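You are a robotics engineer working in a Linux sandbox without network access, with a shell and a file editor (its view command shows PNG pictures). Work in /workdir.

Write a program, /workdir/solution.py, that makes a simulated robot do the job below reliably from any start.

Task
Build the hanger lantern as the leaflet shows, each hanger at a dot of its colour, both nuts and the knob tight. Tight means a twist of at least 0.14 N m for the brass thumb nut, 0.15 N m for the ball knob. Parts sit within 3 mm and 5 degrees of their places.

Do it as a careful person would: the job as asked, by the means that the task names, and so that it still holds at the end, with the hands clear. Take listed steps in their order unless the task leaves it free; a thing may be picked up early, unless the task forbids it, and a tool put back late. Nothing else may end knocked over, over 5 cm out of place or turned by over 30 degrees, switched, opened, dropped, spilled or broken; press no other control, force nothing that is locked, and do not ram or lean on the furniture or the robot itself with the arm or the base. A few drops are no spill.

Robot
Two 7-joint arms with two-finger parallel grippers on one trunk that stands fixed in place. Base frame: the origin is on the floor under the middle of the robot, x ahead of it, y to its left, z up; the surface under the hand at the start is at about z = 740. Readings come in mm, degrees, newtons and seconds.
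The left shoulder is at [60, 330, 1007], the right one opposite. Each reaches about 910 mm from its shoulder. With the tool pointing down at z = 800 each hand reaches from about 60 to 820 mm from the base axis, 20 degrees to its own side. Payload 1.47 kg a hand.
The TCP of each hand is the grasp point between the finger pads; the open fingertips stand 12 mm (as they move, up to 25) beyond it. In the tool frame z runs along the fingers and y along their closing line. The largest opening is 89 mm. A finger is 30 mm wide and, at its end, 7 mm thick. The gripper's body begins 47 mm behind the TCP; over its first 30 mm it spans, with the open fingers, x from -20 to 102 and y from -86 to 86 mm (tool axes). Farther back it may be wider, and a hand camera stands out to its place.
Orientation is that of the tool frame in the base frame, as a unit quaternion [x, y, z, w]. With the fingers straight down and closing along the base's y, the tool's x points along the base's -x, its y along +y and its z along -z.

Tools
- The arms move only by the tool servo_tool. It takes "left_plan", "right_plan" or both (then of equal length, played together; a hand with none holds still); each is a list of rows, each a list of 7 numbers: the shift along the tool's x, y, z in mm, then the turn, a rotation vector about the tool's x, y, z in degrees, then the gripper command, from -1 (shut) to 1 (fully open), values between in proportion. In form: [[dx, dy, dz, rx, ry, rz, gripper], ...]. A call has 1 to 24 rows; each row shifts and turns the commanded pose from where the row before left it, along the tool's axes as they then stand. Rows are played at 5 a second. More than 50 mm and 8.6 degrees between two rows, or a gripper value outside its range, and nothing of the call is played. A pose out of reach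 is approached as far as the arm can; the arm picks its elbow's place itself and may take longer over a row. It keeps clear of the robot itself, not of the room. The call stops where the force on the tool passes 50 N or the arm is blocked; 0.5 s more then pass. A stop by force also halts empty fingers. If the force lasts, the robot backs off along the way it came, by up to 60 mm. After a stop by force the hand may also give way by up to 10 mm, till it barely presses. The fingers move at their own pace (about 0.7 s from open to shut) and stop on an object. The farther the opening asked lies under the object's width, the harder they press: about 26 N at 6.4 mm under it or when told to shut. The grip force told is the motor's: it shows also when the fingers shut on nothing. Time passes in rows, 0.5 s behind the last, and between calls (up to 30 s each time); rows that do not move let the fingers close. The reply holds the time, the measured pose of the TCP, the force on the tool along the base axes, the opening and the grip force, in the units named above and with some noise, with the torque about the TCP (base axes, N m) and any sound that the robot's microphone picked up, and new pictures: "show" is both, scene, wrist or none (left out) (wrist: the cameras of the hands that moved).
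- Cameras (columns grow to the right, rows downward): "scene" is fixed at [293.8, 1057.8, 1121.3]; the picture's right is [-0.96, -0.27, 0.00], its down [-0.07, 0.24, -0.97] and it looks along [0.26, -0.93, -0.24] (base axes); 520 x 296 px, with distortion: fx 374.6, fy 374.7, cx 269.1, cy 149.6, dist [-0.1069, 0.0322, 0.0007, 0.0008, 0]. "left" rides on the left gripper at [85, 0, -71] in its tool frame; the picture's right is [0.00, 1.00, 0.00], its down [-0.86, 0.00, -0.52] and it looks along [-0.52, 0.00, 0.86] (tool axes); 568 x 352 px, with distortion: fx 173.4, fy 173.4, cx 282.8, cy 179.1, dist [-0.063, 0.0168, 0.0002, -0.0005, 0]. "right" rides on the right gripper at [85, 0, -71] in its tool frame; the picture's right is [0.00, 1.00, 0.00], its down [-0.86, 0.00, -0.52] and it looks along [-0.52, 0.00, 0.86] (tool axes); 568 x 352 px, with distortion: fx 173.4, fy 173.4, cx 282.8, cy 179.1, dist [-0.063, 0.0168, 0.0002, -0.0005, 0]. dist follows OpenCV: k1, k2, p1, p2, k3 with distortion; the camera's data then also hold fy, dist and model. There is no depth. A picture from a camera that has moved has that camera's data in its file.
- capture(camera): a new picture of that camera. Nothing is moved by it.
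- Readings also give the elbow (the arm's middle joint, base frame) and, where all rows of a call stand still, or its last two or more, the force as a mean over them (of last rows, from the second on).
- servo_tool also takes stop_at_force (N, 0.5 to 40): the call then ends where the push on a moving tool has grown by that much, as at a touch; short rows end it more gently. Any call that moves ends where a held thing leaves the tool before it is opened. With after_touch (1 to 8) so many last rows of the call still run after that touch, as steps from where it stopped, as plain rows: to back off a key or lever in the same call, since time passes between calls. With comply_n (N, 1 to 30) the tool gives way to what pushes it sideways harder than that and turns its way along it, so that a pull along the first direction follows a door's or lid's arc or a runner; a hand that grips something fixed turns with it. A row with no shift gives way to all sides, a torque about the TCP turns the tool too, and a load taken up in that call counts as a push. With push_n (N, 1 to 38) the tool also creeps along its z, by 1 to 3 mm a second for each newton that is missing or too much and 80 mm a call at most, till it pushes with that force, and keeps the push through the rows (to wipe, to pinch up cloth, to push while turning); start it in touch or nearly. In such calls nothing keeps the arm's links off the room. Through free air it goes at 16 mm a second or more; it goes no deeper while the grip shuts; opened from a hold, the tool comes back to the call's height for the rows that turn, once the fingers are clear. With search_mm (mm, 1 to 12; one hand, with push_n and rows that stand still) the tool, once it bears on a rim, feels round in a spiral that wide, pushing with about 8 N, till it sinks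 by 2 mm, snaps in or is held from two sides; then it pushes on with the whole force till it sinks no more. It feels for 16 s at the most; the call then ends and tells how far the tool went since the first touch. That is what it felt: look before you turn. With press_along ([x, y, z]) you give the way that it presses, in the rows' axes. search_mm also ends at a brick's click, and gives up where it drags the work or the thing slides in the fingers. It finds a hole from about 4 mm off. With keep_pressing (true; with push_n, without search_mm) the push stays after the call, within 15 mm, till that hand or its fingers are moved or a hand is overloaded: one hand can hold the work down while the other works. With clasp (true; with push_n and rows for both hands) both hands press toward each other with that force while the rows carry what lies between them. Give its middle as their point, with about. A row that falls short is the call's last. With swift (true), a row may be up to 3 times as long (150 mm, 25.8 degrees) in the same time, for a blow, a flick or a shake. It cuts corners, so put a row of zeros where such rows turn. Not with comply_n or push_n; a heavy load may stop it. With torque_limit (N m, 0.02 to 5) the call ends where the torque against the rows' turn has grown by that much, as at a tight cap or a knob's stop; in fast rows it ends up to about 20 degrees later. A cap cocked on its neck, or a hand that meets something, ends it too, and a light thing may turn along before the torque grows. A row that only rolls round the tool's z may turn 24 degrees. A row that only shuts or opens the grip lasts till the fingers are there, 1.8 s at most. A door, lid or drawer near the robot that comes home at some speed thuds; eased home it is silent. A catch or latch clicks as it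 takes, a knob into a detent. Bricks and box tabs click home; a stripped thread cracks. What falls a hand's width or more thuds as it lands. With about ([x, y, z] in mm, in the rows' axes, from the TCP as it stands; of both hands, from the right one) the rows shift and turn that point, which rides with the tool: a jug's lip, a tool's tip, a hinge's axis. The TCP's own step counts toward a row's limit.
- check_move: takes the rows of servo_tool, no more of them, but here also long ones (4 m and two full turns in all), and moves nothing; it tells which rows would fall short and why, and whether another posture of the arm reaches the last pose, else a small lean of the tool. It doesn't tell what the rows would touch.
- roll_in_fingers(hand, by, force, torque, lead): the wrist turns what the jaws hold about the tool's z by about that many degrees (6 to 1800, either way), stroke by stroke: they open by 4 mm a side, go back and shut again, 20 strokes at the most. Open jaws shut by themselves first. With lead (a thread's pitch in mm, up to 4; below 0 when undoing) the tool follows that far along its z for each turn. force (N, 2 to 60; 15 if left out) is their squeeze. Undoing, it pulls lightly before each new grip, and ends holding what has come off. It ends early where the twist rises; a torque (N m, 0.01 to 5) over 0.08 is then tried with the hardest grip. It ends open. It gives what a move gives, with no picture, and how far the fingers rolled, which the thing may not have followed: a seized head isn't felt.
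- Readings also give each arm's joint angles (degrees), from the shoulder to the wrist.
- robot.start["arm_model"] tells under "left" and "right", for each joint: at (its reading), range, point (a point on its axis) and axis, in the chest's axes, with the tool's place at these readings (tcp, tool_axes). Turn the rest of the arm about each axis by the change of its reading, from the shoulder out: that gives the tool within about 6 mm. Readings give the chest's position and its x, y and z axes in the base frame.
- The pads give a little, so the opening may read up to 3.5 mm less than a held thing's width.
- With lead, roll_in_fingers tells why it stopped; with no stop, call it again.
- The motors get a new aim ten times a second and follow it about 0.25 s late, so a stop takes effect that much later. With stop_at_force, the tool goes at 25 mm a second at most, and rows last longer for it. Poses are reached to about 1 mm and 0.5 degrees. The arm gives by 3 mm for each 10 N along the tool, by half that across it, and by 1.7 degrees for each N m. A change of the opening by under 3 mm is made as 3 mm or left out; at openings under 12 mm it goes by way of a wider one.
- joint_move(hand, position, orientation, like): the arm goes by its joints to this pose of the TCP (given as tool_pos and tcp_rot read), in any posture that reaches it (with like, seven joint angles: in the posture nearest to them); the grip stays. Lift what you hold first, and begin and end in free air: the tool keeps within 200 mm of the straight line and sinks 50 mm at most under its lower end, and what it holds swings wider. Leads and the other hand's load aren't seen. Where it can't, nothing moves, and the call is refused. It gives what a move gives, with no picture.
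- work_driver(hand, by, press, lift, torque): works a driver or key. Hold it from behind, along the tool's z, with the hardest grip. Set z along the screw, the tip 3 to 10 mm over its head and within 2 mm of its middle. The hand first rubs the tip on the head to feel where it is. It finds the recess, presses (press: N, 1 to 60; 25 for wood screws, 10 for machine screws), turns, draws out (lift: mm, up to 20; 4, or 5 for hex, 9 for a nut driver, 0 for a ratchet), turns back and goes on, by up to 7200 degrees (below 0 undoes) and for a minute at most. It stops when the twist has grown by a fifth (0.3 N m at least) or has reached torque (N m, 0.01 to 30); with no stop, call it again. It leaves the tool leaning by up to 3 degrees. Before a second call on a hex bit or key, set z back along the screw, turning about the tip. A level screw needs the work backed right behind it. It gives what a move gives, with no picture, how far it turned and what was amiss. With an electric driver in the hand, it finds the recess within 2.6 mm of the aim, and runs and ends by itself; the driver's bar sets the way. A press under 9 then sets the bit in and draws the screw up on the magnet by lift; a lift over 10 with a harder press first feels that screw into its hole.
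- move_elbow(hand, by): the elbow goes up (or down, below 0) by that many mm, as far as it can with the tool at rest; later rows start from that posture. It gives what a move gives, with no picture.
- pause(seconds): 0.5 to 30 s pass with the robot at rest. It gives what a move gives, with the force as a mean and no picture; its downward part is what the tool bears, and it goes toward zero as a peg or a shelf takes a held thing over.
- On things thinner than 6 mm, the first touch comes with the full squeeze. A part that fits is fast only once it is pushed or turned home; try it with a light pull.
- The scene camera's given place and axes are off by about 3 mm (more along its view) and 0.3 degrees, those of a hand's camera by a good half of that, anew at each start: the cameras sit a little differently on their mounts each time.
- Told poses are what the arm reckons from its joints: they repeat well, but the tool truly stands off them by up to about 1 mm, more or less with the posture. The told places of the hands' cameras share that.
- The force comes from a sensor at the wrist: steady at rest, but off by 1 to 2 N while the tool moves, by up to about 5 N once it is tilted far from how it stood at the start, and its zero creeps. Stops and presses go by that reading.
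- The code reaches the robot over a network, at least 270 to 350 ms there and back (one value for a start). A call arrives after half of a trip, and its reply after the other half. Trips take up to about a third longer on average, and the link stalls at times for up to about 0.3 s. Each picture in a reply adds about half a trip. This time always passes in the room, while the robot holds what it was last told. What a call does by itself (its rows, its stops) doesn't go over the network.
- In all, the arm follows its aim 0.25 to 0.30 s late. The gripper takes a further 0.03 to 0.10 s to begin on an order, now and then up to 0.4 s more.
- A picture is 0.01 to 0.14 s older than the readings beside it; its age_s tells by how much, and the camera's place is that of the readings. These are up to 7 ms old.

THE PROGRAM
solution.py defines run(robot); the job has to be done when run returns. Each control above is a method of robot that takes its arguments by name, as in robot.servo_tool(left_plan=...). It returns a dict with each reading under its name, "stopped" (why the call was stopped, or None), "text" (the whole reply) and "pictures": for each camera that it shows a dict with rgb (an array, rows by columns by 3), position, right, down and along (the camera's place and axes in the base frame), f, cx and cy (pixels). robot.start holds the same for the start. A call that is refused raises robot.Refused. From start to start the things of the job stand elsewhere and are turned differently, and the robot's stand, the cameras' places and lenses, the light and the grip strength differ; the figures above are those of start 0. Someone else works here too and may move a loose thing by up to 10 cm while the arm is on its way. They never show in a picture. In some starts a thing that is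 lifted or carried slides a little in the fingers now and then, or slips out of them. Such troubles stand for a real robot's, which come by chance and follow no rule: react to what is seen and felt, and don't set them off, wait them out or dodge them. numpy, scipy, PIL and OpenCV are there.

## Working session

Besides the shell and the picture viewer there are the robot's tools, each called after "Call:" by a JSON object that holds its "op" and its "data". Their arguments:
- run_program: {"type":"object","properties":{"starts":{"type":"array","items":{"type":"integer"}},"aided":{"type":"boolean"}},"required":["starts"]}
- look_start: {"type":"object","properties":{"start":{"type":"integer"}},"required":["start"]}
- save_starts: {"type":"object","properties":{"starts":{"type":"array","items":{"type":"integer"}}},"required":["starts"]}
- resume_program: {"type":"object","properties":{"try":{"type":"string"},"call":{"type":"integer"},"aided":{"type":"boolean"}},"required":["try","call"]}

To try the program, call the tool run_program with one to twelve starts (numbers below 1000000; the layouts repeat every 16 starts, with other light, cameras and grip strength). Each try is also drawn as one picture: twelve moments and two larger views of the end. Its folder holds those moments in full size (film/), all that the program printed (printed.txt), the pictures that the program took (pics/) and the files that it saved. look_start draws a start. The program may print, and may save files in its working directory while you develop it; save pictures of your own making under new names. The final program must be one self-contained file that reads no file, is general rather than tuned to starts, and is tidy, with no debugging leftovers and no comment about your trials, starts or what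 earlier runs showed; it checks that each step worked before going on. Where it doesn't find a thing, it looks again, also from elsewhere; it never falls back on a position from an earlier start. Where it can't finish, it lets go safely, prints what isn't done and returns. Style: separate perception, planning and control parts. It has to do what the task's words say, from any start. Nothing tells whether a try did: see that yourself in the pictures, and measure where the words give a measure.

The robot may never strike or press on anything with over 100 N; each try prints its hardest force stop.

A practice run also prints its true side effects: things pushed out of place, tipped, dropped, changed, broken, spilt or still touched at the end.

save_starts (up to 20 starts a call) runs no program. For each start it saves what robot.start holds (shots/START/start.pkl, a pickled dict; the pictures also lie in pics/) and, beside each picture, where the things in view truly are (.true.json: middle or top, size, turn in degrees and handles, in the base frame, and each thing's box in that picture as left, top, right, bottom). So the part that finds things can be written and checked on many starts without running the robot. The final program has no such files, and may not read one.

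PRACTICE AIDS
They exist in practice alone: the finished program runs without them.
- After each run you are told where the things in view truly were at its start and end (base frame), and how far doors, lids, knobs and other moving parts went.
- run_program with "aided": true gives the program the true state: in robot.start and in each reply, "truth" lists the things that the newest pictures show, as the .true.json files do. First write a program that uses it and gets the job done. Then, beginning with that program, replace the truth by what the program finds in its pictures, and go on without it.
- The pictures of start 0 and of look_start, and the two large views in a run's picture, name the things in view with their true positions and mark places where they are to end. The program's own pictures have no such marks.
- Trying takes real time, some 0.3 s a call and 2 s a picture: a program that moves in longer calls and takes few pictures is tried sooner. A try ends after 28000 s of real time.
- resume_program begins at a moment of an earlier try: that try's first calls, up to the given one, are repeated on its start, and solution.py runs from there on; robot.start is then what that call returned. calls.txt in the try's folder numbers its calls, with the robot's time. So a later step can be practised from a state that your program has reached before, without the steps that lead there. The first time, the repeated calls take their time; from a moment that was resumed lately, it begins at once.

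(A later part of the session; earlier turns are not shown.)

```bash
cd /workdir && cat src/42_bench.py src/50_plan.py
```

```text
@dataclass(eq=False)
class Piece:
    """One part. Once it is fitted it has a seat, which is a pose in the lantern's frame."""

    kind: Kind
    pose: Pose
    sure: bool = False                    # whether its pose is known well enough to reach for it
    stray: bool = False                   # whether it has been lost, and so may rest in any way
    fallen: bool = False                  # whether it has to be stood up before it can be fitted
    seat: Pose = None
    tight: bool = False

    @property
    def solids(self):
        return [solid.at(self.pose) for solid in self.kind.shape.solids]

    @property
    def heart(self):
        return self.pose @ (HANGER_SPINE if self.kind in HANGER_KINDS else self.kind.look.spots).mean(0)

    @property
    def standing(self):
        return self.pose.tilt < 45 and not self.fallen

    @property
    def upside_down(self):
        return self.pose.tilt > 135

    def grips(self, tilt, shallow):
        """Pairs of its pose, with either end up if it doesn't stand, and the tool's pose in that frame."""
        kind = self.kind
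        if self.standing:
            return [(self.pose, kind.grip(side, tilt, ahead)) for side in kind.sides for ahead in kind.aheads]
        grips = []
        for end in [self.pose] + [kind.reversed(self.pose)] * bool(kind.reversible):
            end, frames, depth = self._hanger_frames(end) if kind in HANGER_KINDS else self._round_frames(end)
            for axes, side, way in product(frames, (0, 180), (1, -1)):
                under = Pose(end @ (kind.waist * Z) - (kind.floor + depth - shallow) * axes[:, 2], axes)
                grips.append((end, end.inv @ under @ kind.grip(side, way * tilt)))
        return [(end, grip) for end, grip in grips if grip.R[2, 2] < 0.01 or self.upside_down]

    def _round_frames(self, end):
        """The pose, axes with y along the closing line, and how far under its waist the fingertips go."""
        height = (end @ (self.kind.waist * Z))[2] - lowest(self.kind.shape.solids, end)
        yaws = range(0, 180, 15) if self.upside_down else [azimuth_of(end.R[:, 2])]
        return end, [rot(Z, yaw) for yaw in yaws], min(height - 2, 0.35 * self.kind.width)

    def _hanger_frames(self, end):
        """The same for a hanger. One that lies nearly flat is taken level, and rights itself between the pads."""
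        roll = np.degrees(np.arctan(end.R[2, 0] / (end.R[2, 1] + 1e-9)))
        if abs(roll) < 20 and end.tilt > 45:
            end = end @ upright(0 * Z, -roll)
        return end, [end.R @ rot(X, way) @ rot(Z, 90) for way in (90, -90)], 2.8


class Bench:
    """What is known of where things are."""

    def __init__(self, site):
        self.site = self.lantern = site
        self.play = upright(0 * Z)
        self.pieces, self.slots, self.parked, self.dots = [], [], {}, {}
        self.base_seen, self.in_hand = False, []

    def loose(self, *kinds):
        return [piece for piece in self.pieces if not piece.seat and piece.kind in kinds]

    def fitted(self, *kinds):
        return [piece for piece in self.pieces if piece.seat and piece.kind in kinds]

    def lacking(self, kind):
        return kind.count - sum(piece.kind is kind for piece in self.pieces + self.in_hand)

    def astray(self, kind):
        return self.lacking(kind) or any(piece.stray and not piece.sure for piece in self.loose(kind))

    def unseen(self):
        """Where things may stand that are not known yet, or no longer."""
        if not self.base_seen:
            return [WHOLE_AREA]
        return [area for area, kinds in ((PARTS_AREA, (CANDLES, SLEEVES)), (RACKS_AREA, HANGER_KINDS))
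                if any(map(self.astray, kinds))]

    def floors(self):
        """The solids on whose level tops a part may come to rest."""
        roofs = [piece.kind.shape.bulk[0].at(piece.pose) for piece in self.fitted(DISCS, LIDS)]
        return [TABLE.at(self.site), BOARD.at(self.site), BASE.bulk[0].at(self.lantern), *roofs[-1:]]

    def under(self, point):
        """Where something that falls from the point lands."""
        tops = [floor.top for floor in self.floors() if floor.overhang(point) < 0 and floor.top < point[2] + 5]
        return flat(point) + max(tops, default=self.site.p[2]) * Z

    def lose(self, piece):
        """Notes that the piece is no longer where it was, but perhaps somewhere under that place."""
        piece.pose = upright(self.under(piece.pose.p), piece.pose.yaw)
        piece.seat, piece.sure, piece.stray = None, False, True

    def stray(self, kind, pose):
        """A piece for a part that was lost and is seen at this pose."""
        pose = kind.reversed(pose) if kind.reversible and pose.tilt > 90 else pose
        if kind in HANGER_KINDS:
            fallen = pose.tilt > 6 or all(np.linalg.norm(pose.p - slot.p) > 8 for slot in self.slots)
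        else:
            fallen = pose.tilt > 45 and kind is not BEADS
        return Piece(kind, pose, stray=True, fallen=fallen)

    def free_slots(self):
        return [slot for slot in self.slots
                if all(np.linalg.norm(piece.pose.p - slot.p) > 20 or piece.fallen for piece in self.loose(*HANGER_KINDS))]

    def place_of(self, kind, seat):
        """Where a seat is. What rides on the disc or leans in its slots shares the disc's play."""
        low, high, slot = self.lantern @ seat, self.lantern @ self.play @ seat, DISC_SEAT * Z
        if kind in HANGER_KINDS:
            return low.turned(rot(np.cross(Z, high @ slot - low @ slot) / DISC_SEAT, np.degrees(1)), low.p)
        return high if kind in (DISCS, LIDS, KNOBS) else low

    def free_seats(self, kind):
        taken = [piece.seat.p for piece in self.fitted(kind)]
        seats = [seat for seat in kind.seats if not any(np.allclose(seat.p, place) for place in taken)]
        return [seat for seat in seats if kind not in HANGER_KINDS or self.dots[seat] == kind.look.paint]

    def set_lantern(self, lantern, play):
        self.lantern, self.play = lantern, play
        for piece in self.pieces:
            if piece.seat:
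                piece.pose = self.place_of(piece.kind, piece.seat)

    def built(self, but=()):
        fitted = [solid for piece in self.pieces if piece.seat and piece not in but for solid in piece.solids]
        return fitted + [solid.at(self.lantern) for solid in BASE.solids if BASE not in but]

    def around(self, but=()):
        loose = [solid for piece in self.pieces if not piece.seat and piece not in but for solid in piece.solids]
        racks = [RACK.at(slot) for slot in self.slots if RACK not in but]
        return loose + racks + [solid.at(self.site) for solid in JIG + RAILS]

    def things(self, but=()):
        return self.built(but) + self.around(but)

    def obstacles(self, arm, but=()):
        """All that is in an arm's way, with the other arm where it rests."""
        room = [solid.at(self.site) for solid in (TABLE, BOARD, LEAFLET, SHELVES, *self.unseen())]
        return self.things(but) + room + sum((body for other, body in self.parked.items() if other is not arm), [])


def steps_between(start, goal, shift, turn):
    angle = np.linalg.norm(rotvec(start.R.T @ goal.R))
    return int(max(1, np.ceil(np.linalg.norm(goal.p - start.p) / shift), np.ceil(angle / turn)))


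def nearest_on(poses, tool):
    """The pose on the lines from pose to pose that is nearest to the tool."""
    line = [start.toward(goal, share) for start, goal in zip(poses, poses[1:]) for share in np.linspace(0, 1, 11)]
    return min(line, key=lambda pose: np.linalg.norm(pose.p - tool.p) + np.linalg.norm(pose.R - tool.R) * 30)


def backed(tool, distance):
    return tool - distance * tool.R[:, 2]


def stop_before(place, hold, stop):
    """The tool's pose with the held part so far behind, to the right of and over its place."""
    tool = place @ hold.inv
    right = unit(flat(tool.R[:, 1]))
    return tool + np.array([-np.cross(Z, right), right, Z]).T @ stop


def swept(tool, angle, about, axis=Z):
    """The tool's poses as it turns about an axis."""
    return [tool.turned(rot(axis, share * angle), about) for share in (1 / 3, 2 / 3, 1)]


def carries(hanger, hold, gate):
    """Ways for a hanger just lifted from its rack: round the corner into the aisle beside it, and along to the gate."""
    place, middle = hanger.inv @ (gate @ hold).p, upright(37.5 * X)
    sense = np.sign(place[1])
    for side in (-1, 1):
        for straight, deep in ((25, 30), (35, 20), (45, 10)):
            start, end = upright(side * straight * X), upright(side * np.array([70, -sense * deep, 0]), -90 * sense)
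            poses = [middle @ start.toward(end, share) @ middle.inv for share in (0, 1 / 3, 2 / 3, 1)]
            poses.append(poses[-1] + (place[1] - poses[-1].p[1] - 15 * sense) * Y)
            yield [hanger @ pose @ hold.inv for pose in (upright(0 * Z), *poses)]


@dataclass(frozen=True, eq=False)
class Plan:
    """A way of the tool from pose to pose, what it is for, and the joint angles and opening at its first pose."""

    way: list
    aim: object = None
    cost: float = 0.0
    q: np.ndarray = None
    opening: float = 0.0


class Planner:
    """Chooses ways and postures for one arm that keep clear of what is on the bench."""

    JOINT_ROOM, WORK_GAP, TRANSIT_GAP, EASY = 3.0, 1.2, 15.0, 14.0
    FLIP, LADEN_FLIP = 1.0, 10.0           # what it costs to turn the wrist over on the way to a plan
    SPARE_SPOTS = ((-145, 0, 0), (-130, 120, 0), (-30, 165, 0), (70, 170, 0), (-100, 220, 0), (20, 260, 0))

    def __init__(self, arm, bench):
        self.arm, self.bench = arm, bench
        inward = -10 * np.sign(arm.shoulder[1])
        rest = Pose(arm.shoulder + 330 * heading(inward) + 125 * Z, lean(inward, 10))
        self.home = Plan([rest], q=arm.postures(rest.p, rest.R)[0][0])
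        self.stay(self.home)

    def stay(self, plan):
        """Tells the bench that the arm stays where the plan ends while the other one works."""
        girth = self.arm.GIRTH
        links = [drum(girth, z - girth, z + girth, at=(x, y)) for x, y, z in self.arm.links(self.end_of(plan))]
        self.bench.parked[self.arm] = links + [solid.at(plan.way[-1]) for solid in gripper(plan.opening)]

    def end_of(self, plan):
        return self.arm.inverse(plan.way[-1].p, plan.way[-1].R, plan.q)[0]

    def gaps(self, q, bodies, solids):
        """For each posture and solid, how near the arm or one of the bodies that ride on the tool comes."""
        places, axes = self.arm.forward(q)[:2]
        links = self.arm.links(q)
        middles = places[:, None] + np.array([body.pose.p for body in bodies]) @ axes.swapaxes(1, 2)
        sizes = np.array([np.linalg.norm(body.half) for body in bodies])
        skins = [body.skin(np.clip(body.half.max() / 4.2, 5, 12)) for body in bodies]
        gaps = np.empty((len(q), len(solids)))
        for gap, solid in zip(gaps.T, solids):
            gap[:] = np.minimum(solid.distance(links).min(1) - self.arm.GIRTH, 2 * self.TRANSIT_GAP)
            for skin, near in zip(skins, (solid.distance(middles) - sizes < self.TRANSIT_GAP).T):
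                if near.any():
                    points = places[near, None] + skin @ axes[near].swapaxes(1, 2)
                    gap[near] = np.minimum(gap[near], solid.distance(points).min(1))
        return gaps

    def follow(self, ways):
        """Joint angles along the ways, in each posture that reaches; whose way each is; and each sample's leg."""
        poses, legs = [[way[0] for way in ways]], [0]
        for leg in range(1, len(ways[0])):
            count = max(steps_between(way[leg - 1], way[leg], 14, 8) for way in ways)
            poses += [[way[leg - 1].toward(way[leg], (i + 1) / count) for way in ways] for i in range(count)]
            legs += [leg] * count
        places, axes = (np.array([[getattr(pose, part) for pose in row] for row in poses]) for part in "pR")
        q, reached = self.arm.postures(places[0], axes[0])
        track, whose = q[reached][None], np.nonzero(reached)[0]
        for place, facing in zip(places[1:], axes[1:]):
            if len(whose):
                q, reached = self.arm.inverse(place[whose], facing[whose], track[-1], rounds=6)
                track, whose = np.concatenate([track, q[None]])[:, reached], whose[reached]
        return track, whose, np.array(legs)

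    def rank(self, plans, near, opening, but=(), load=(), laden=0, margin=WORK_GAP):
        """Those of the plans that the arm can follow clear of things, the easiest first.

        The load has to be clear as well, up to the pose that is numbered by laden.
        """
        if not plans:
            return []
        track, whose, legs = self.follow([plan.way for plan in plans])
        room = self.arm.room(track).min(0, initial=25)
        strain = 0.3 * (25 - room) + 0.015 * np.abs(track[0] - near).sum(-1) + 0.03 * np.abs(track[..., 4]).max(0)
        strain += (self.LADEN_FLIP if load else self.FLIP) * (track[0, :, 5] * near[5] < 0)
        best = list({whose[i]: i for i in np.argsort(-strain) if room[i] > self.JOINT_ROOM}.values())
        if not best:
            return []
        solids = self.bench.obstacles(self.arm, but)
        gaps = np.hstack([self.gaps(part[:, best].reshape(-1, 7), bodies, solids).reshape(len(part), len(best), -1).min(0)
                          for part, bodies in ((track, gripper(opening)), (track[legs <= laden], load)) if bodies])
        costs = strain[best] + (np.maximum(9 - gaps, 0) ** 2).sum(-1) / 10
        return sorted([replace(plans[whose[i]], cost=plans[whose[i]].cost + cost, q=track[0, i], opening=opening)
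                       for i, cost, gap in zip(best, costs, gaps.min(-1)) if gap >= margin], key=lambda plan: plan.cost)

    def route(self, start, goal, opening, load):
        """The postures to pass through by joint moves from the start to the goal, or None."""
        bodies, solids = gripper(opening) + load, self.bench.obstacles(self.arm)
        nodes = np.array([start, goal, self.home.q, *self.withdrawn(start), *self.withdrawn(goal)])
        ends, end_gaps = self.arm.forward(nodes[:2])[0], self.gaps(nodes[:2], bodies, solids)
        end_gaps = np.minimum(end_gaps, np.maximum(end_gaps.min(-1, keepdims=True), self.WORK_GAP))
        effort = (np.abs(nodes[:, None] - nodes)[..., :6].max(-1) + 25) * (1 - np.eye(len(nodes)))

        def free(a, b):
            q = np.linspace(a, b, int(np.abs(b - a).max() / 1.2) + 2)
            places = self.arm.forward(q)[0]
            away = np.linalg.norm(places[:, None] - ends, axis=-1, keepdims=True)
            needed = np.minimum(self.TRANSIT_GAP, (end_gaps - 1.5 + 0.2 * np.maximum(away - 30, 0)).min(1))
            return all((self.gaps(q[part], bodies, solids) >= needed[part]).all() for part in (np.s_[::7], np.s_[:]))

        queue, done = [(0.0, 0.0, [0])], set()
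        while queue:
            _, spent, path = heapq.heappop(queue)
            if path[-1] not in done and (len(path) == 1 or free(*nodes[path[-2:]])):
                if path[-1] == 1:
                    return [q for a, b in zip(nodes[path], nodes[path[1:]]) for q in self.split(a, b)]
                done.add(path[-1])
                for node, total in enumerate(spent + effort[path[-1]]):
                    heapq.heappush(queue, (total + effort[node, 1], total, path + [node]))
        return None

    def split(self, start, goal):
        """A joint move in pieces, none of which bows out or sags much."""
        places = self.arm.forward(np.linspace(start, goal, 15))[0]
        bow = np.linalg.norm(places - np.linspace(places[0], places[-1], 15), axis=-1).max()
        if bow < 140 and places[:, 2].min() > places[[0, -1], 2].min() - 30:
            return [goal]
        return self.split(start, (start + goal) / 2) + self.split((start + goal) / 2, goal)

    def withdrawn(self, q):
        """Postures like this one that are higher, nearer to the shoulder or farther from the lantern."""
        tool = self.arm.pose(q)
        inward, outward = unit(flat(self.arm.shoulder - tool.p)), unit(flat(tool.p - self.bench.lantern.p))
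        places = np.array([tool.p + up * Z + back * inward + out * outward for up, back, out in (
            (40, 0, 0), (110, 0, 0), (10, 70, 0), (60, 70, 0), (130, 70, 0), (60, 170, 0), (200, 30, 0), (220, 160, 0),
            (320, 90, 0), (10, 0, 60), (120, 0, 80), (260, 40, 90))])
        found, reached = self.arm.inverse(places, tool.R[None], np.tile(q, (len(places), 1)))
        return found[reached & (self.arm.room(found) > self.JOINT_ROOM)]

    def looks(self, point, rays, distance, near, opening, but=()):
        """Poses from which the camera sees the point along one of the rays, above the picture's middle."""
        plans = []
        for ray in rays:
            eye = point - distance * ray
            if not hidden(eye, point[None], self.bench.things(but), 3)[0]:
                plans += [Plan([Pose(eye, pointing(ray) @ rot(Z, roll) @ rot(X, -12)) @ MOUNT.inv], ray)
                          for roll in range(0, 360, 20)]
        return self.rank(plans, near, opening, margin=self.TRANSIT_GAP)

    def picking(self, piece, seat):
        """Ways to take the piece in a grip with which it can also be set in its seat, or stood up if it has fallen.

        Their aim is the piece's pose and the tool's pose in that frame.
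        """
        kind, found = piece.kind, []
        manners = product([0], kind.leans) if piece.standing else product((0, 2.5), kind.low_leans)
        for order, (shallow, tilt) in enumerate(manners):
            plans = [Plan([backed(frame @ grip, kind.clear), frame @ grip, frame @ grip + LIFT * Z], (frame, grip))
                     for frame, grip in piece.grips(tilt, shallow)]
            for pick in self.rank(plans, self.home.q, kind.width + OPEN_BY, but=[piece])[:4]:
                frame, grip = pick.aim
                onward = (self.standing(piece, grip.inv, pick.q) if piece.fallen
                          else self.placing(piece, frame + LIFT * Z, grip.inv, seat, pick.q))
                found += [replace(pick, cost=pick.cost + place.cost + 2 * order) for place in onward[:1]]
            if any(plan.cost < self.EASY + 4 * order for plan in found):
                break
        return sorted(found, key=lambda plan: plan.cost)

    def standing(self, piece, hold, near, margin=WORK_GAP):
        """Ways to stand up a held piece that had fallen: a hanger in a rack, anything else on the board or table.

        One that was upside down is only laid on its side. Their aim is the piece's pose once it touches down.
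        """
        kind, bench, load = piece.kind, self.bench, [solid.at(hold) for solid in piece.kind.shape.solids]
        if kind in HANGER_KINDS:
            tools, above = [slot @ hold.inv for slot in bench.free_slots()], kind.entry + 4
        else:
            tilt = np.degrees(np.arctan2(hold.R[0, 2], -hold.R[2, 2]))
            tilt, above = tilt - 90 * np.sign(tilt) * piece.upside_down, 4
            height = -lowest(load + gripper(kind.width)[:8], Pose(0 * Z, lean(0, tilt)))
            spots = [bench.under(flat(piece.heart) + bench.site.p[2] * Z), *bench.site @ self.SPARE_SPOTS]
            tools = [Pose(spot + height * Z, lean(yaw, tilt)) for spot in spots for yaw in range(0, 360, 30)]
        plans = [Plan([tool + LIFT * Z, tool + above * Z, tool + 2 * Z, backed(tool, kind.clear)], tool @ hold)
                 for tool in tools]
        return self.rank(plans, near, kind.width + kind.release, but=[piece], load=load, laden=1, margin=margin)

    def placing(self, piece, lifted, hold, seat, near, margin=WORK_GAP):
        """Ways to bring the held piece to its seat and leave it there.

        Their aim is the seat, turned as it is to be met, the turn that starts a threaded piece, and the poses
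        that lead a hanger from its rack to the lantern.
        """
        kind, plans = piece.kind, []
        for turn in kind.turns:
            turned = seat @ upright(0 * Z, turn)
            place = self.bench.place_of(kind, turned)
            way_in = [stop_before(place, hold, stop) for stop in kind.stops]
            landed = stop_before(place, hold, (0, 0, kind.rest))
            lead_ins = list(carries(lifted, hold, way_in[0])) if kind in HANGER_KINDS else [[]]
            for twist in (96, 40) if kind.torque else (0,):
                twisting = swept(landed, -twist, place.p)
                way = [*way_in, landed, *twisting, backed(twisting[-1], kind.clear)]
                plans += [Plan(lead_in + way, (turned, twist, lead_in), 4.0 * (twist == 40)) for lead_in in lead_ins]
        load = [solid.at(hold) for solid in kind.shape.solids]
        opening = kind.width + kind.release - 2 * kind.shy
        return self.rank(plans, near, opening, but=[piece], load=load, laden=len(lead_ins[0]) + 1, margin=margin)

    def screwing(self, piece, tilt, angle, near):
        """Ways for clockwise strokes on a nut or knob. Their aim is the grip, as it is once that is home, and the angle."""
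        kind, plans = piece.kind, []
        for side in ALL_ROUND:
            grip = kind.grip(side, tilt)
            tool = grip + piece.pose.p
            plans.append(Plan([backed(tool, kind.clear - 10), tool, *swept(tool, -angle, piece.pose.p)], (grip, angle)))
        return self.rank(plans, near, kind.width + kind.release, but=[piece])

    def turning(self, angle, tilt, near):
        """Ways to turn the lantern with open fingers that push on both nuts. The tool tilts away from the shoulder."""
        lantern, sense, plans = self.bench.lantern, np.sign(angle), []
        inward = unit(flat(self.arm.shoulder - lantern.p))
        slope = rot(np.cross(Z, inward), tilt)
        tip = lantern @ ((DISC_SEAT + DISC_TOP + 3 + 0.85 * tilt) * Z)
        for side in (0, 180):
            axes = slope @ lean(lantern.yaw + side - sense * (SPANNER_TRAIL + SPANNER_SLACK), 0)
            tool = Pose(tip - fingertip(SPANNER_GAP) * axes[:, 2], axes)
            turning = swept(tool, angle + sense * SPANNER_SLACK, tip, slope @ Z)
            eased = swept(turning[-1], -sense * 6, tip, slope @ Z)[-1]
            plans.append(Plan([backed(tool, 36), tool, *turning, eased, backed(eased, 36), backed(eased, 64) + 30 * inward]))
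        return self.rank(plans, near, SPANNER_GAP, but=[BASE, *self.bench.fitted(NUTS)])

    def pressing(self, near):
        """Ways to bring the shut fingers just over the base's rim, between two sockets, to hold it down."""
        plans = []
        for side in range(0, 360, 45):
            for tilt in (45, 60, 75):
                axes = lean(side + 180, tilt)
                tip = 77 * heading(side) + (BASE_TOP + 7) * Z + PAD * axes[:, 0]
                tool = self.bench.lantern @ Pose(tip - fingertip(0) * axes[:, 2], axes)
                plans.append(Plan([backed(tool, 60), tool]))
        return self.rank(plans, near, 0.0)
```

```bash
cd /workdir && cat src/60_hand.py; sed -n 1,260p src/70_job.py
```

```text
# ======================================================================================================
# Control
# ======================================================================================================

class Hand:
    """Moves one arm and its fingers. Its aim is the commanded pose, its pose the measured one.

    Its hold is the held part's pose in the tool frame as last seen; the known hold is what each new look starts from.
    """

    ROWS, ROW_TURN, ROW_ROLL = 24, 8.4, 24.0
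    STOP_WORDS = ("row's line", "the torque grew")

    def __init__(self, robot, side, bench):
        self.robot, self.side = robot, side
        self.planner = Planner(Kinematics(robot.start, side), bench)
        self.lens, self.partner, self.piece = Lens(), None, None
        self.hold = self.known_hold = None
        self._read(robot.start)
        self.aim, self.opening = self.pose, self.gap

    def _read(self, reply):
        place, facing, self.q, self.force, self.torque = (
            np.array(reply[f"{self.side}_{name}"], float)
            for name in ("tool_pos", "tcp_rot", "joint angles", "force", "torque"))
        self.pose, self.gap = Pose(place, Rotation.from_quat(facing).as_matrix()), reply[f"{self.side}_finger_gap"]

    def _check_grip(self):
        if self.piece and self.gap < self.piece.kind.width - 4:
            piece, self.piece = self.piece, None
            piece.pose = self.pose @ self.hold
            raise Slipped(f"the {piece.kind.name} slipped out of the fingers")

    @property
    def posture(self):
        return self.planner.arm.inverse(self.pose.p, self.pose.R, self.q)[0]

    @property
    def load(self):
        return [solid.at(self.hold) for solid in self.piece.kind.shape.solids] if self.piece else []

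    def look(self):
        view = View(self.robot.capture(camera=self.side)["pictures"][self.side], self.lens, MOUNT, self.gap)
        if np.linalg.norm(view.tool.p - self.aim.p) > 1.6:
            self.aim = view.tool
        return view

    def play(self, steps, **manner):
        """Passes through pairs of a pose and an opening. Tells whether a stop that the manner asks for ended it."""
        for start in range(0, len(steps), self.ROWS):
            aims, rows = [self.aim], []
            for pose, self.opening in steps[start:start + self.ROWS]:
                step = aims[-1].inv @ pose
                shift, turn = step.p.round(1), rotvec(step.R).round(1)
                aims.append(aims[-1] @ Pose(shift, rot(turn, 1)))
                rows.append([*shift.tolist(), *turn.tolist(), float(2 * self.opening / FULLY_OPEN - 1)])
            try:
                reply = self.robot.servo_tool(**{f"{self.side}_plan": rows}, **manner)
            except self.robot.Refused as refusal:
                raise Trouble(f"a move of the {self.side} arm was refused ({refusal})") from refusal
            self._read(reply)
            touched, stalled = (bool(reply["stopped"]) and words in reply["text"] for words in self.STOP_WORDS)
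            astray = reply["stopped"] or "out of reach" in reply["text"]
            self.aim = nearest_on(aims, self.pose) if touched else self.pose if astray else aims[-1]
            self._check_grip()
            if touched or stalled:
                return True
            if reply["stopped"]:
                raise Trouble(f"the {self.side} arm did not get through ({reply['stopped']})")
            if astray:
                raise OutOfReach(f"the {self.side} arm does not reach far enough")
        return False

    def go(self, *poses, pace=30.0, **manner):
        """Moves in straight lines, at so many mm a row."""
        steps = []
        for start, goal in zip((self.aim, *poses), poses):
            count = steps_between(start, goal, pace, self.ROW_TURN)
            steps += [(start.toward(goal, (i + 1) / count), self.opening) for i in range(count)]
        return self.play(steps, **manner)

    def creep(self, goal, slack=0.0):
        """Moves slowly, and backs off if it touches anything before it is within the slack of the goal."""
        start = self.aim
        if self.go(goal, pace=5, stop_at_force=5):
            if np.linalg.norm(self.pose.p - goal.p) > slack:
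                self.go(start, pace=10)
                raise Trouble(f"the {self.side} hand touched something on its way")
            self.go(self.aim + Z)

    def leave(self, *poses):
        """Moves away from the work, as far as the arm reaches."""
        with suppress(OutOfReach):
            self.go(*poses, pace=10)

    def feel(self, pose):
        """Moves toward the pose till it touches lightly."""
        return self.go(pose, pace=2, stop_at_force=3)

    def fingers(self, opening):
        if opening != self.opening:
            self.play([(self.aim, opening)])

    def shape_fingers(self, opening):
        """Sets the opening of the empty fingers, and makes sure that they stay empty."""
        self.fingers(opening)
        if self.gap > opening + 3:
            self.fingers(min(self.gap + OPEN_BY, FULLY_OPEN))
            self.leave(backed(self.aim, 30))
            raise Trouble(f"something was between the fingers of the {self.side} hand")

    def bear_down(self, force):
        """Finds what is just under the fingertips, and keeps pressing on it till the hand is moved."""
        if not self.feel(self.aim - 14 * Z):
            raise Trouble(f"the {self.side} hand finds nothing to hold down")
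        self.play([(self.aim, self.opening)] * 8, push_n=force, keep_pressing=True, press_along=(-self.aim.R[2]).tolist())
        self.aim = self.pose

    def route(self, plan):
        """The postures on the way to a plan's first pose, or None if there is no free way."""
        if np.linalg.norm(plan.way[0].p - self.pose.p) < 8 and np.abs(plan.q - self.posture).max() < 25:
            return []
        return self.planner.route(self.posture, plan.q, self.gap if self.piece else plan.opening, self.load)

    def travel(self, plan):
        """Goes to a plan's first pose by joint moves, clear of what is on the bench."""
        route = self.route(plan)
        if route is None:
            raise Trouble(f"there is no free way for the {self.side} arm")
        if not self.piece:
            self.shape_fingers(plan.opening)
        for q in route:
            self._swing(q)
        if not route:
            self.go(plan.way[0])

    def park(self):
        home = self.planner.home
        if np.linalg.norm(self.pose.p - home.way[0].p) > 5:
            self.travel(home)
        self.planner.stay(home)

    def alone(self):
        """This hand, once the other one is out of its way."""
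        self.partner.park()
        return self

    def _swing(self, q, halvings=2):
        goal = self.planner.arm.pose(q)
        try:
            reply = self.robot.joint_move(hand=self.side, position=goal.p.tolist(), like=q.tolist(),
                                          orientation=Rotation.from_matrix(goal.R).as_quat().tolist())
        except self.robot.Refused as refusal:
            if not halvings:
                raise Trouble(f"the {self.side} arm cannot get there ({refusal})") from refusal
            self._swing((self.q + q) / 2, halvings - 1)
            return self._swing(q, halvings - 1)
        self._read(reply)
        self.aim = self.pose if reply["stopped"] else goal
        self._check_grip()
        if reply["stopped"]:
            raise Trouble(f"the {self.side} arm did not get through ({reply['stopped']})")

    def screw(self, angle, about, **manner):
        """Turns what the fingers hold clockwise about an upright axis, following the thread."""
        return self.play([(pose, 0.0) for pose in self._arc(angle, about, PITCH)], **manner)

    def stroke(self, start, about, opening, angle, **manner):
        """Takes a new grip at the start and screws on by the angle. Tells whether a torque limit ended it."""
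        turned = (start.yaw - self.aim.yaw + 60) % 360 - 60
        self.play([(pose, opening) for pose in (self.aim, *self._arc(-turned, about, 0.0), start)] + [(start, 0.0)])
        stalled = self.screw(angle, about, **manner)
        if stalled:
            self.fingers(opening)
            self.aim = self.pose
        return stalled

    def _arc(self, angle, about, lead):
        rolling = self.aim.R[2, 2] < -0.9999
        parts = np.linspace(0, angle, 1 + int(np.ceil(abs(angle) / (self.ROW_ROLL if rolling else self.ROW_TURN))))[1:]
        if rolling:
            return [self.aim @ upright(lead * part / 360 * Z, part) for part in parts]
        return [self.aim.turned(rot(Z, -part), about) - lead * part / 360 * Z for part in parts]


def feasible(offers):
    """From pairs of a hand and its plans, each hand with each of its best plans that it has a free way to."""
    return ((hand, plan) for hand, plans in offers for plan in plans[:4] if hand.route(plan) is not None)


def first_plan(offers):
    for hand, plan in feasible(offers):
        return hand, plan
    raise Trouble("no arm reaches there clear of other things")


# ======================================================================================================
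# The job
# ======================================================================================================

def rays_down(slope):
    """Lines of sight from all round that fall at this slope."""
    return [np.cos(np.radians(slope)) * heading(azimuth) - np.sin(np.radians(slope)) * Z for azimuth in range(0, 360, 45)]


class Scout:
    """Takes the cameras to where they can see, and keeps the bench up to date."""

    # Where to look down from, in the site's frame. The first ones of each list are always used.
    BASE_EYES = ((0, 40, 440), (-110, 130, 420), (90, 130, 400), (-60, -60, 420))
    PART_EYES = ((-170, 190, 311), (-170, 350, 311), (10, 350, 311), (10, 190, 311))
    RACK_EYES = ((-190, -300, 421), (-50, -260, 421))
    SWEEP = [*product((-170, -20, 130), (-470, -320, -170, 150, 300, 450), [0]), (-170, 0, 0), (0, 0, 0), (170, 0, 0)]

    def __init__(self, bench, hands):
        self.bench, self.hands = bench, hands

    def by_nearness(self, point):
        return sorted(self.hands, key=lambda hand: np.linalg.norm(hand.planner.arm.shoulder - point))

    def look_down(self, hand, eye):
        """A view of what lies under this point of the site, from straight above or nearly so."""
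        ground = self.bench.site @ flat(eye)
        for farther, rays in product((1, 1.5), ([-Z], rays_down(78), rays_down(64))):
            for _, plan in feasible([(hand, hand.planner.looks(ground, rays, farther * eye[2], hand.posture, hand.opening))]):
                hand.travel(plan)
                return [hand.look()]
        return []

    def look_round(self, hand, point, distance, slope=55, but=()):
        """Two views of a point, about a quarter turn apart."""
        views, rays = [], rays_down(slope) + rays_down(slope + 18)
        while len(views) < 2:
            offers = ((hand, hand.planner.looks(point, some, farther * distance, hand.posture, hand.opening, but))
                      for farther in (1, 1.35) for some in (rays[:len(rays) // 2], rays))
            _, plan = next(feasible(offers), (None, None))
            if not plan:
                break
            hand.travel(plan)
            views.append(hand.look())
            rays = [ray for ray in rays if abs(unit(flat(ray)) @ unit(flat(plan.aim))) < 0.5]
        return views

    def find_base(self, hand):
        bench, views = self.bench, []
        for eye in self.BASE_EYES:
            views += self.look_down(hand, eye)
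            for _, base in search(views, BASE_LOOK, bench.site.p, (220, 220)) if views else ():
                bench.site = bench.lantern = upright(base.p, wrap(base.yaw, 180))
                bench.base_seen = True
                return views
        raise Trouble("the lantern's base is not to be seen")

    def calibrate(self, hand, views):
        """Sets the hand's camera right from views with open fingers and two more of the base. Gives them all."""
        hand.shape_fingers(25.0)
        views = views + self.look_round(hand, self.bench.lantern @ (100 * Z), 290, 62, but=[BASE])
        hand.lens, base = calibrate(views, self.bench.lantern)
        views = [view.through(hand.lens) for view in views]
        if support(views[-2:], BASE, base) < LIKELY:
            raise Trouble(f"the {hand.side} camera does not show the base clearly")
        self.bench.lantern = upright(base.p, base.yaw)
        return views

    def survey_parts(self, hand):
        bench = self.bench
        views = self.calibrate(hand, self.find_base(hand))
        bench.site = bench.lantern
        bench.dots = dict(zip(SOCKETS, dot_paints(views, bench.lantern)))
        hand.shape_fingers(0.0)
        views = sum((self.look_down(hand, eye) for eye in self.PART_EYES), [])
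        for kind in LOOSE_KINDS:
            self.note(views, kind, bench.site @ [-10, 250, 0], (250, 320))

    def leave_shelves(self, hand):
        """A hand that starts at the shelves first comes straight out of them."""
        site = self.bench.site
        nearest = min(solid.at(site.inv @ hand.pose).skin(20)[:, 1].min() for solid in gripper(hand.gap))
        if nearest < SHELF_FRONT + 5:
            hand.creep(hand.aim + (SHELF_FRONT + 10 - nearest) * site.R[:, 1])

    def survey_racks(self, hand):
        bench = self.bench
        self.leave_shelves(hand)
        views = self.calibrate(hand, sum((self.look_down(hand, eye) for eye in self.RACK_EYES), []))
        for kind in HANGER_KINDS:
            self.note(views[:-2], kind, bench.site @ [-60, -310, 0], (170, 140))
        for hanger in bench.loose(*HANGER_KINDS):
            hanger.sure = True
            bench.slots.append(hanger.pose)

    def note(self, views, kind, middle, span, stray=False):
        """Adds to the bench such parts of the kind as it lacks and the views show in this area."""
        bench = self.bench
        lacking, others = bench.lacking(kind), bench.things([RACK])
        if not (lacking and views):
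            return []
        if stray:
            found = [bench.stray(kind, pose) for _, pose in self.strays(views, kind, middle, span, others)[:1]]
        else:
            found = [Piece(kind, pose) for _, pose in search(
                views, kind.look, flat(middle) + bench.site.p[2] * Z, span, lacking, others, TABLE.at(bench.site))]
        bench.pieces += found
        return found

    def strays(self, views, kind, middle, span, others):
        """Scores and poses for a part that may rest in any way and on any top, the surest first."""
        bench, look = self.bench, FALLEN_LOOKS.get(kind.look, kind.look)
        if kind in HANGER_KINDS:
            middle = flat(middle) + bench.site.p[2] * Z
            return (search(views, look, middle, span, 1, others)
                    or search_fallen_hanger(views, look, middle, span + 130, [*others, LEAFLET.at(bench.site)]))
        found = [search(views, look, flat(middle) + floor.top * Z, span, 1, others, floor)
                 for floor in bench.floors() if floor.overhang(middle) < span]
        return sorted(sum(found, []), key=first, reverse=True)

    def inspect(self, piece, moves=2):
        """Replaces a piece by what close views show where it should be, or nearby."""
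        bench, kind = self.bench, piece.kind
        hand = self.by_nearness(piece.heart)[0].alone()
        hand.shape_fingers(min(kind.width + OPEN_BY, 45.0))
        views = self.look_round(hand, piece.heart, kind.viewed_from, but=[piece])
        bench.pieces.remove(piece)
        for seen in self.note(views, kind, piece.heart, 30, piece.stray) or self.note(views, kind, piece.heart, 140, True):
            seen.sure = not moves or np.linalg.norm(flat(seen.heart - piece.heart)) < 0.15 * kind.viewed_from
            if not seen.sure:
                self.inspect(seen, moves - 1)

    def locate(self, kind):
        """A loose part of the kind: one that was lost, or else the nearest. Missing ones are looked for first."""
        bench = self.bench
        unswept, last_seen = list(self.SWEEP), bench.site @ [-20, 250, 0]
        while True:
            if not bench.lacking(kind):
                piece = min(bench.loose(kind), key=lambda piece: np.linalg.norm(piece.pose.p - bench.site.p) - 1e4 * piece.stray)
                if piece.sure:
                    return piece
                last_seen = piece.heart
                self.inspect(piece)
            elif unswept:
                unswept.sort(key=lambda spot: np.linalg.norm(bench.site @ spot - last_seen))
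                spot = unswept.pop(0)
                hand = self.by_nearness(bench.site @ spot)[0].alone()
                self.note(self.look_down(hand, spot + 1.3 * kind.viewed_from * Z), kind, bench.site @ spot, 130, True)
            else:
                raise Trouble(f"a {kind.name} is not to be seen")

    def sight_hold(self, hand):
        """Measures how the part sits in the fingers."""
        view = hand.look()
        if hand.piece:
            hand.hold, slid = track_hold(view, hand.piece.kind, hand.known_hold, self.bench.things())
            hand.known_hold = hand.hold if slid else hand.known_hold
        return view

    def sight(self, hand, turns=(0,)):
        """Measures the lantern, and the part in the fingers, from where the hand is."""
        bench, view = self.bench, self.sight_hold(hand)
        bench.set_lantern(*track_lantern([view], bench, [solid.at(view.tool) for solid in hand.load], turns))
        return view

    def measure(self, views, piece, least=0.8 * LIKELY):
        """A piece's pose near where it should be, or None if the views don't show it there."""
        if not views:
            return None
        look, others = piece.kind.look, self.bench.things([piece])
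        doubt = (1.2, 1.2, 0.5, 0.01, 0.01, 0.01) if piece.kind.small else (1.5, 1.5, 1.0, *np.minimum(look.doubt[3:], 1.5))
        pose = fit(views, look.shape, piece.pose, doubt, others)
        return pose if likeness(views, look, pose, others) > least else None


class Job:
    """Builds the lantern part by part, in the leaflet's order."""

    TRIES = 8
    WORKPLACE = np.array([580.0, 40.0, 749.0])
    STATION = -112.5                       # the side of the site from which hangers are set in
    HOPS = ((0, 0), (0, 0), (1.5, 0), (-1.5, 0), (0, 1.4), (0, -1.4), (3, 0), (-3, 0),
            (1.8, 1.8), (-1.8, -1.8), (1.8, -1.8), (-1.8, 1.8))
    SEATED, CAUGHT = 3.3, 7.0
    HOLD_DOWN, FREE_TURNS, MOST_TURNS = 15.0, 5.4, 8
    SNUG, SPARE_TORQUE = 0.11, 0.005

    def __init__(self, robot):
        self.bench = Bench(upright(self.WORKPLACE))
        self.left, self.right = self.hands = [Hand(robot, side, self.bench) for side in ("left", "right")]
        self.left.partner, self.right.partner = self.right, self.left
        self.scout = Scout(self.bench, self.hands)
        self.surveyed = False

    def survey(self):
        self.scout.survey_parts(self.left)
        self.scout.survey_racks(self.right.alone())
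        self.surveyed = True

    def advance(self):
        """Does the next thing that is to do."""
        if not self.surveyed:
            return self.survey()
        for kind in LEAFLET_ORDER:
            for piece in self.bench.fitted(kind):
                if kind.torque and not piece.tight:
                    return self.tighten(piece)
            if len(self.bench.fitted(kind)) < kind.count:
                return self.add(kind)

    def build(self):
        """Goes on to the end. A step that fails is begun anew from what is then to be seen, a number of times."""
        most, idle = 0, 0
        while self.undone():
            try:
                self.advance()
            except Trouble as trouble:
                print(f"Trying again, as {trouble}.")
            progress = sum(bool(piece.seat) + piece.tight for piece in self.bench.pieces)
            most, idle = max(most, progress), 0 if progress > most else idle + 1
            if idle > self.TRIES:
                raise Trouble("the work does not get on")
        for hand in self.hands:
            hand.park()

    def add(self, kind):
        """Fits one more part of the kind, or stands one up that has fallen."""
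        if kind is LIDS:
            self.turn_lantern(self.bench.site.yaw, 8.0)
        piece = self.scout.locate(kind)
        if piece.fallen:
            seat, hands = None, self.scout.by_nearness(piece.heart)
        elif kind in HANGER_KINDS:
            seat, hands = self.present_dot(kind), [self.right]
        else:
            seat, hands = self.bench.free_seats(kind)[0], self.hands
        hand, plan = first_plan((hand, hand.planner.picking(piece, seat)) for hand in hands)
        try:
            self.move(hand.alone(), piece, plan, seat)
        except Slipped:
            self.withdraw(hand, piece)
            if not seat or np.linalg.norm(flat(piece.pose.p - self.bench.place_of(kind, seat).p)) > 8:
                self.bench.lose(piece)
                raise
            piece.seat = seat
        if seat:
            self.confirm(hand, piece, kind.rest)

    def move(self, hand, piece, picking, seat):
        """Takes the piece to its seat or, without one, stands it up. If that fails, it is put back."""
        trail = []
        try:
            self.take(hand, piece, picking)
            if seat:
                self.bring(hand, seat, trail)
            else:
                self.stand_up(hand)
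        except Trouble:
```

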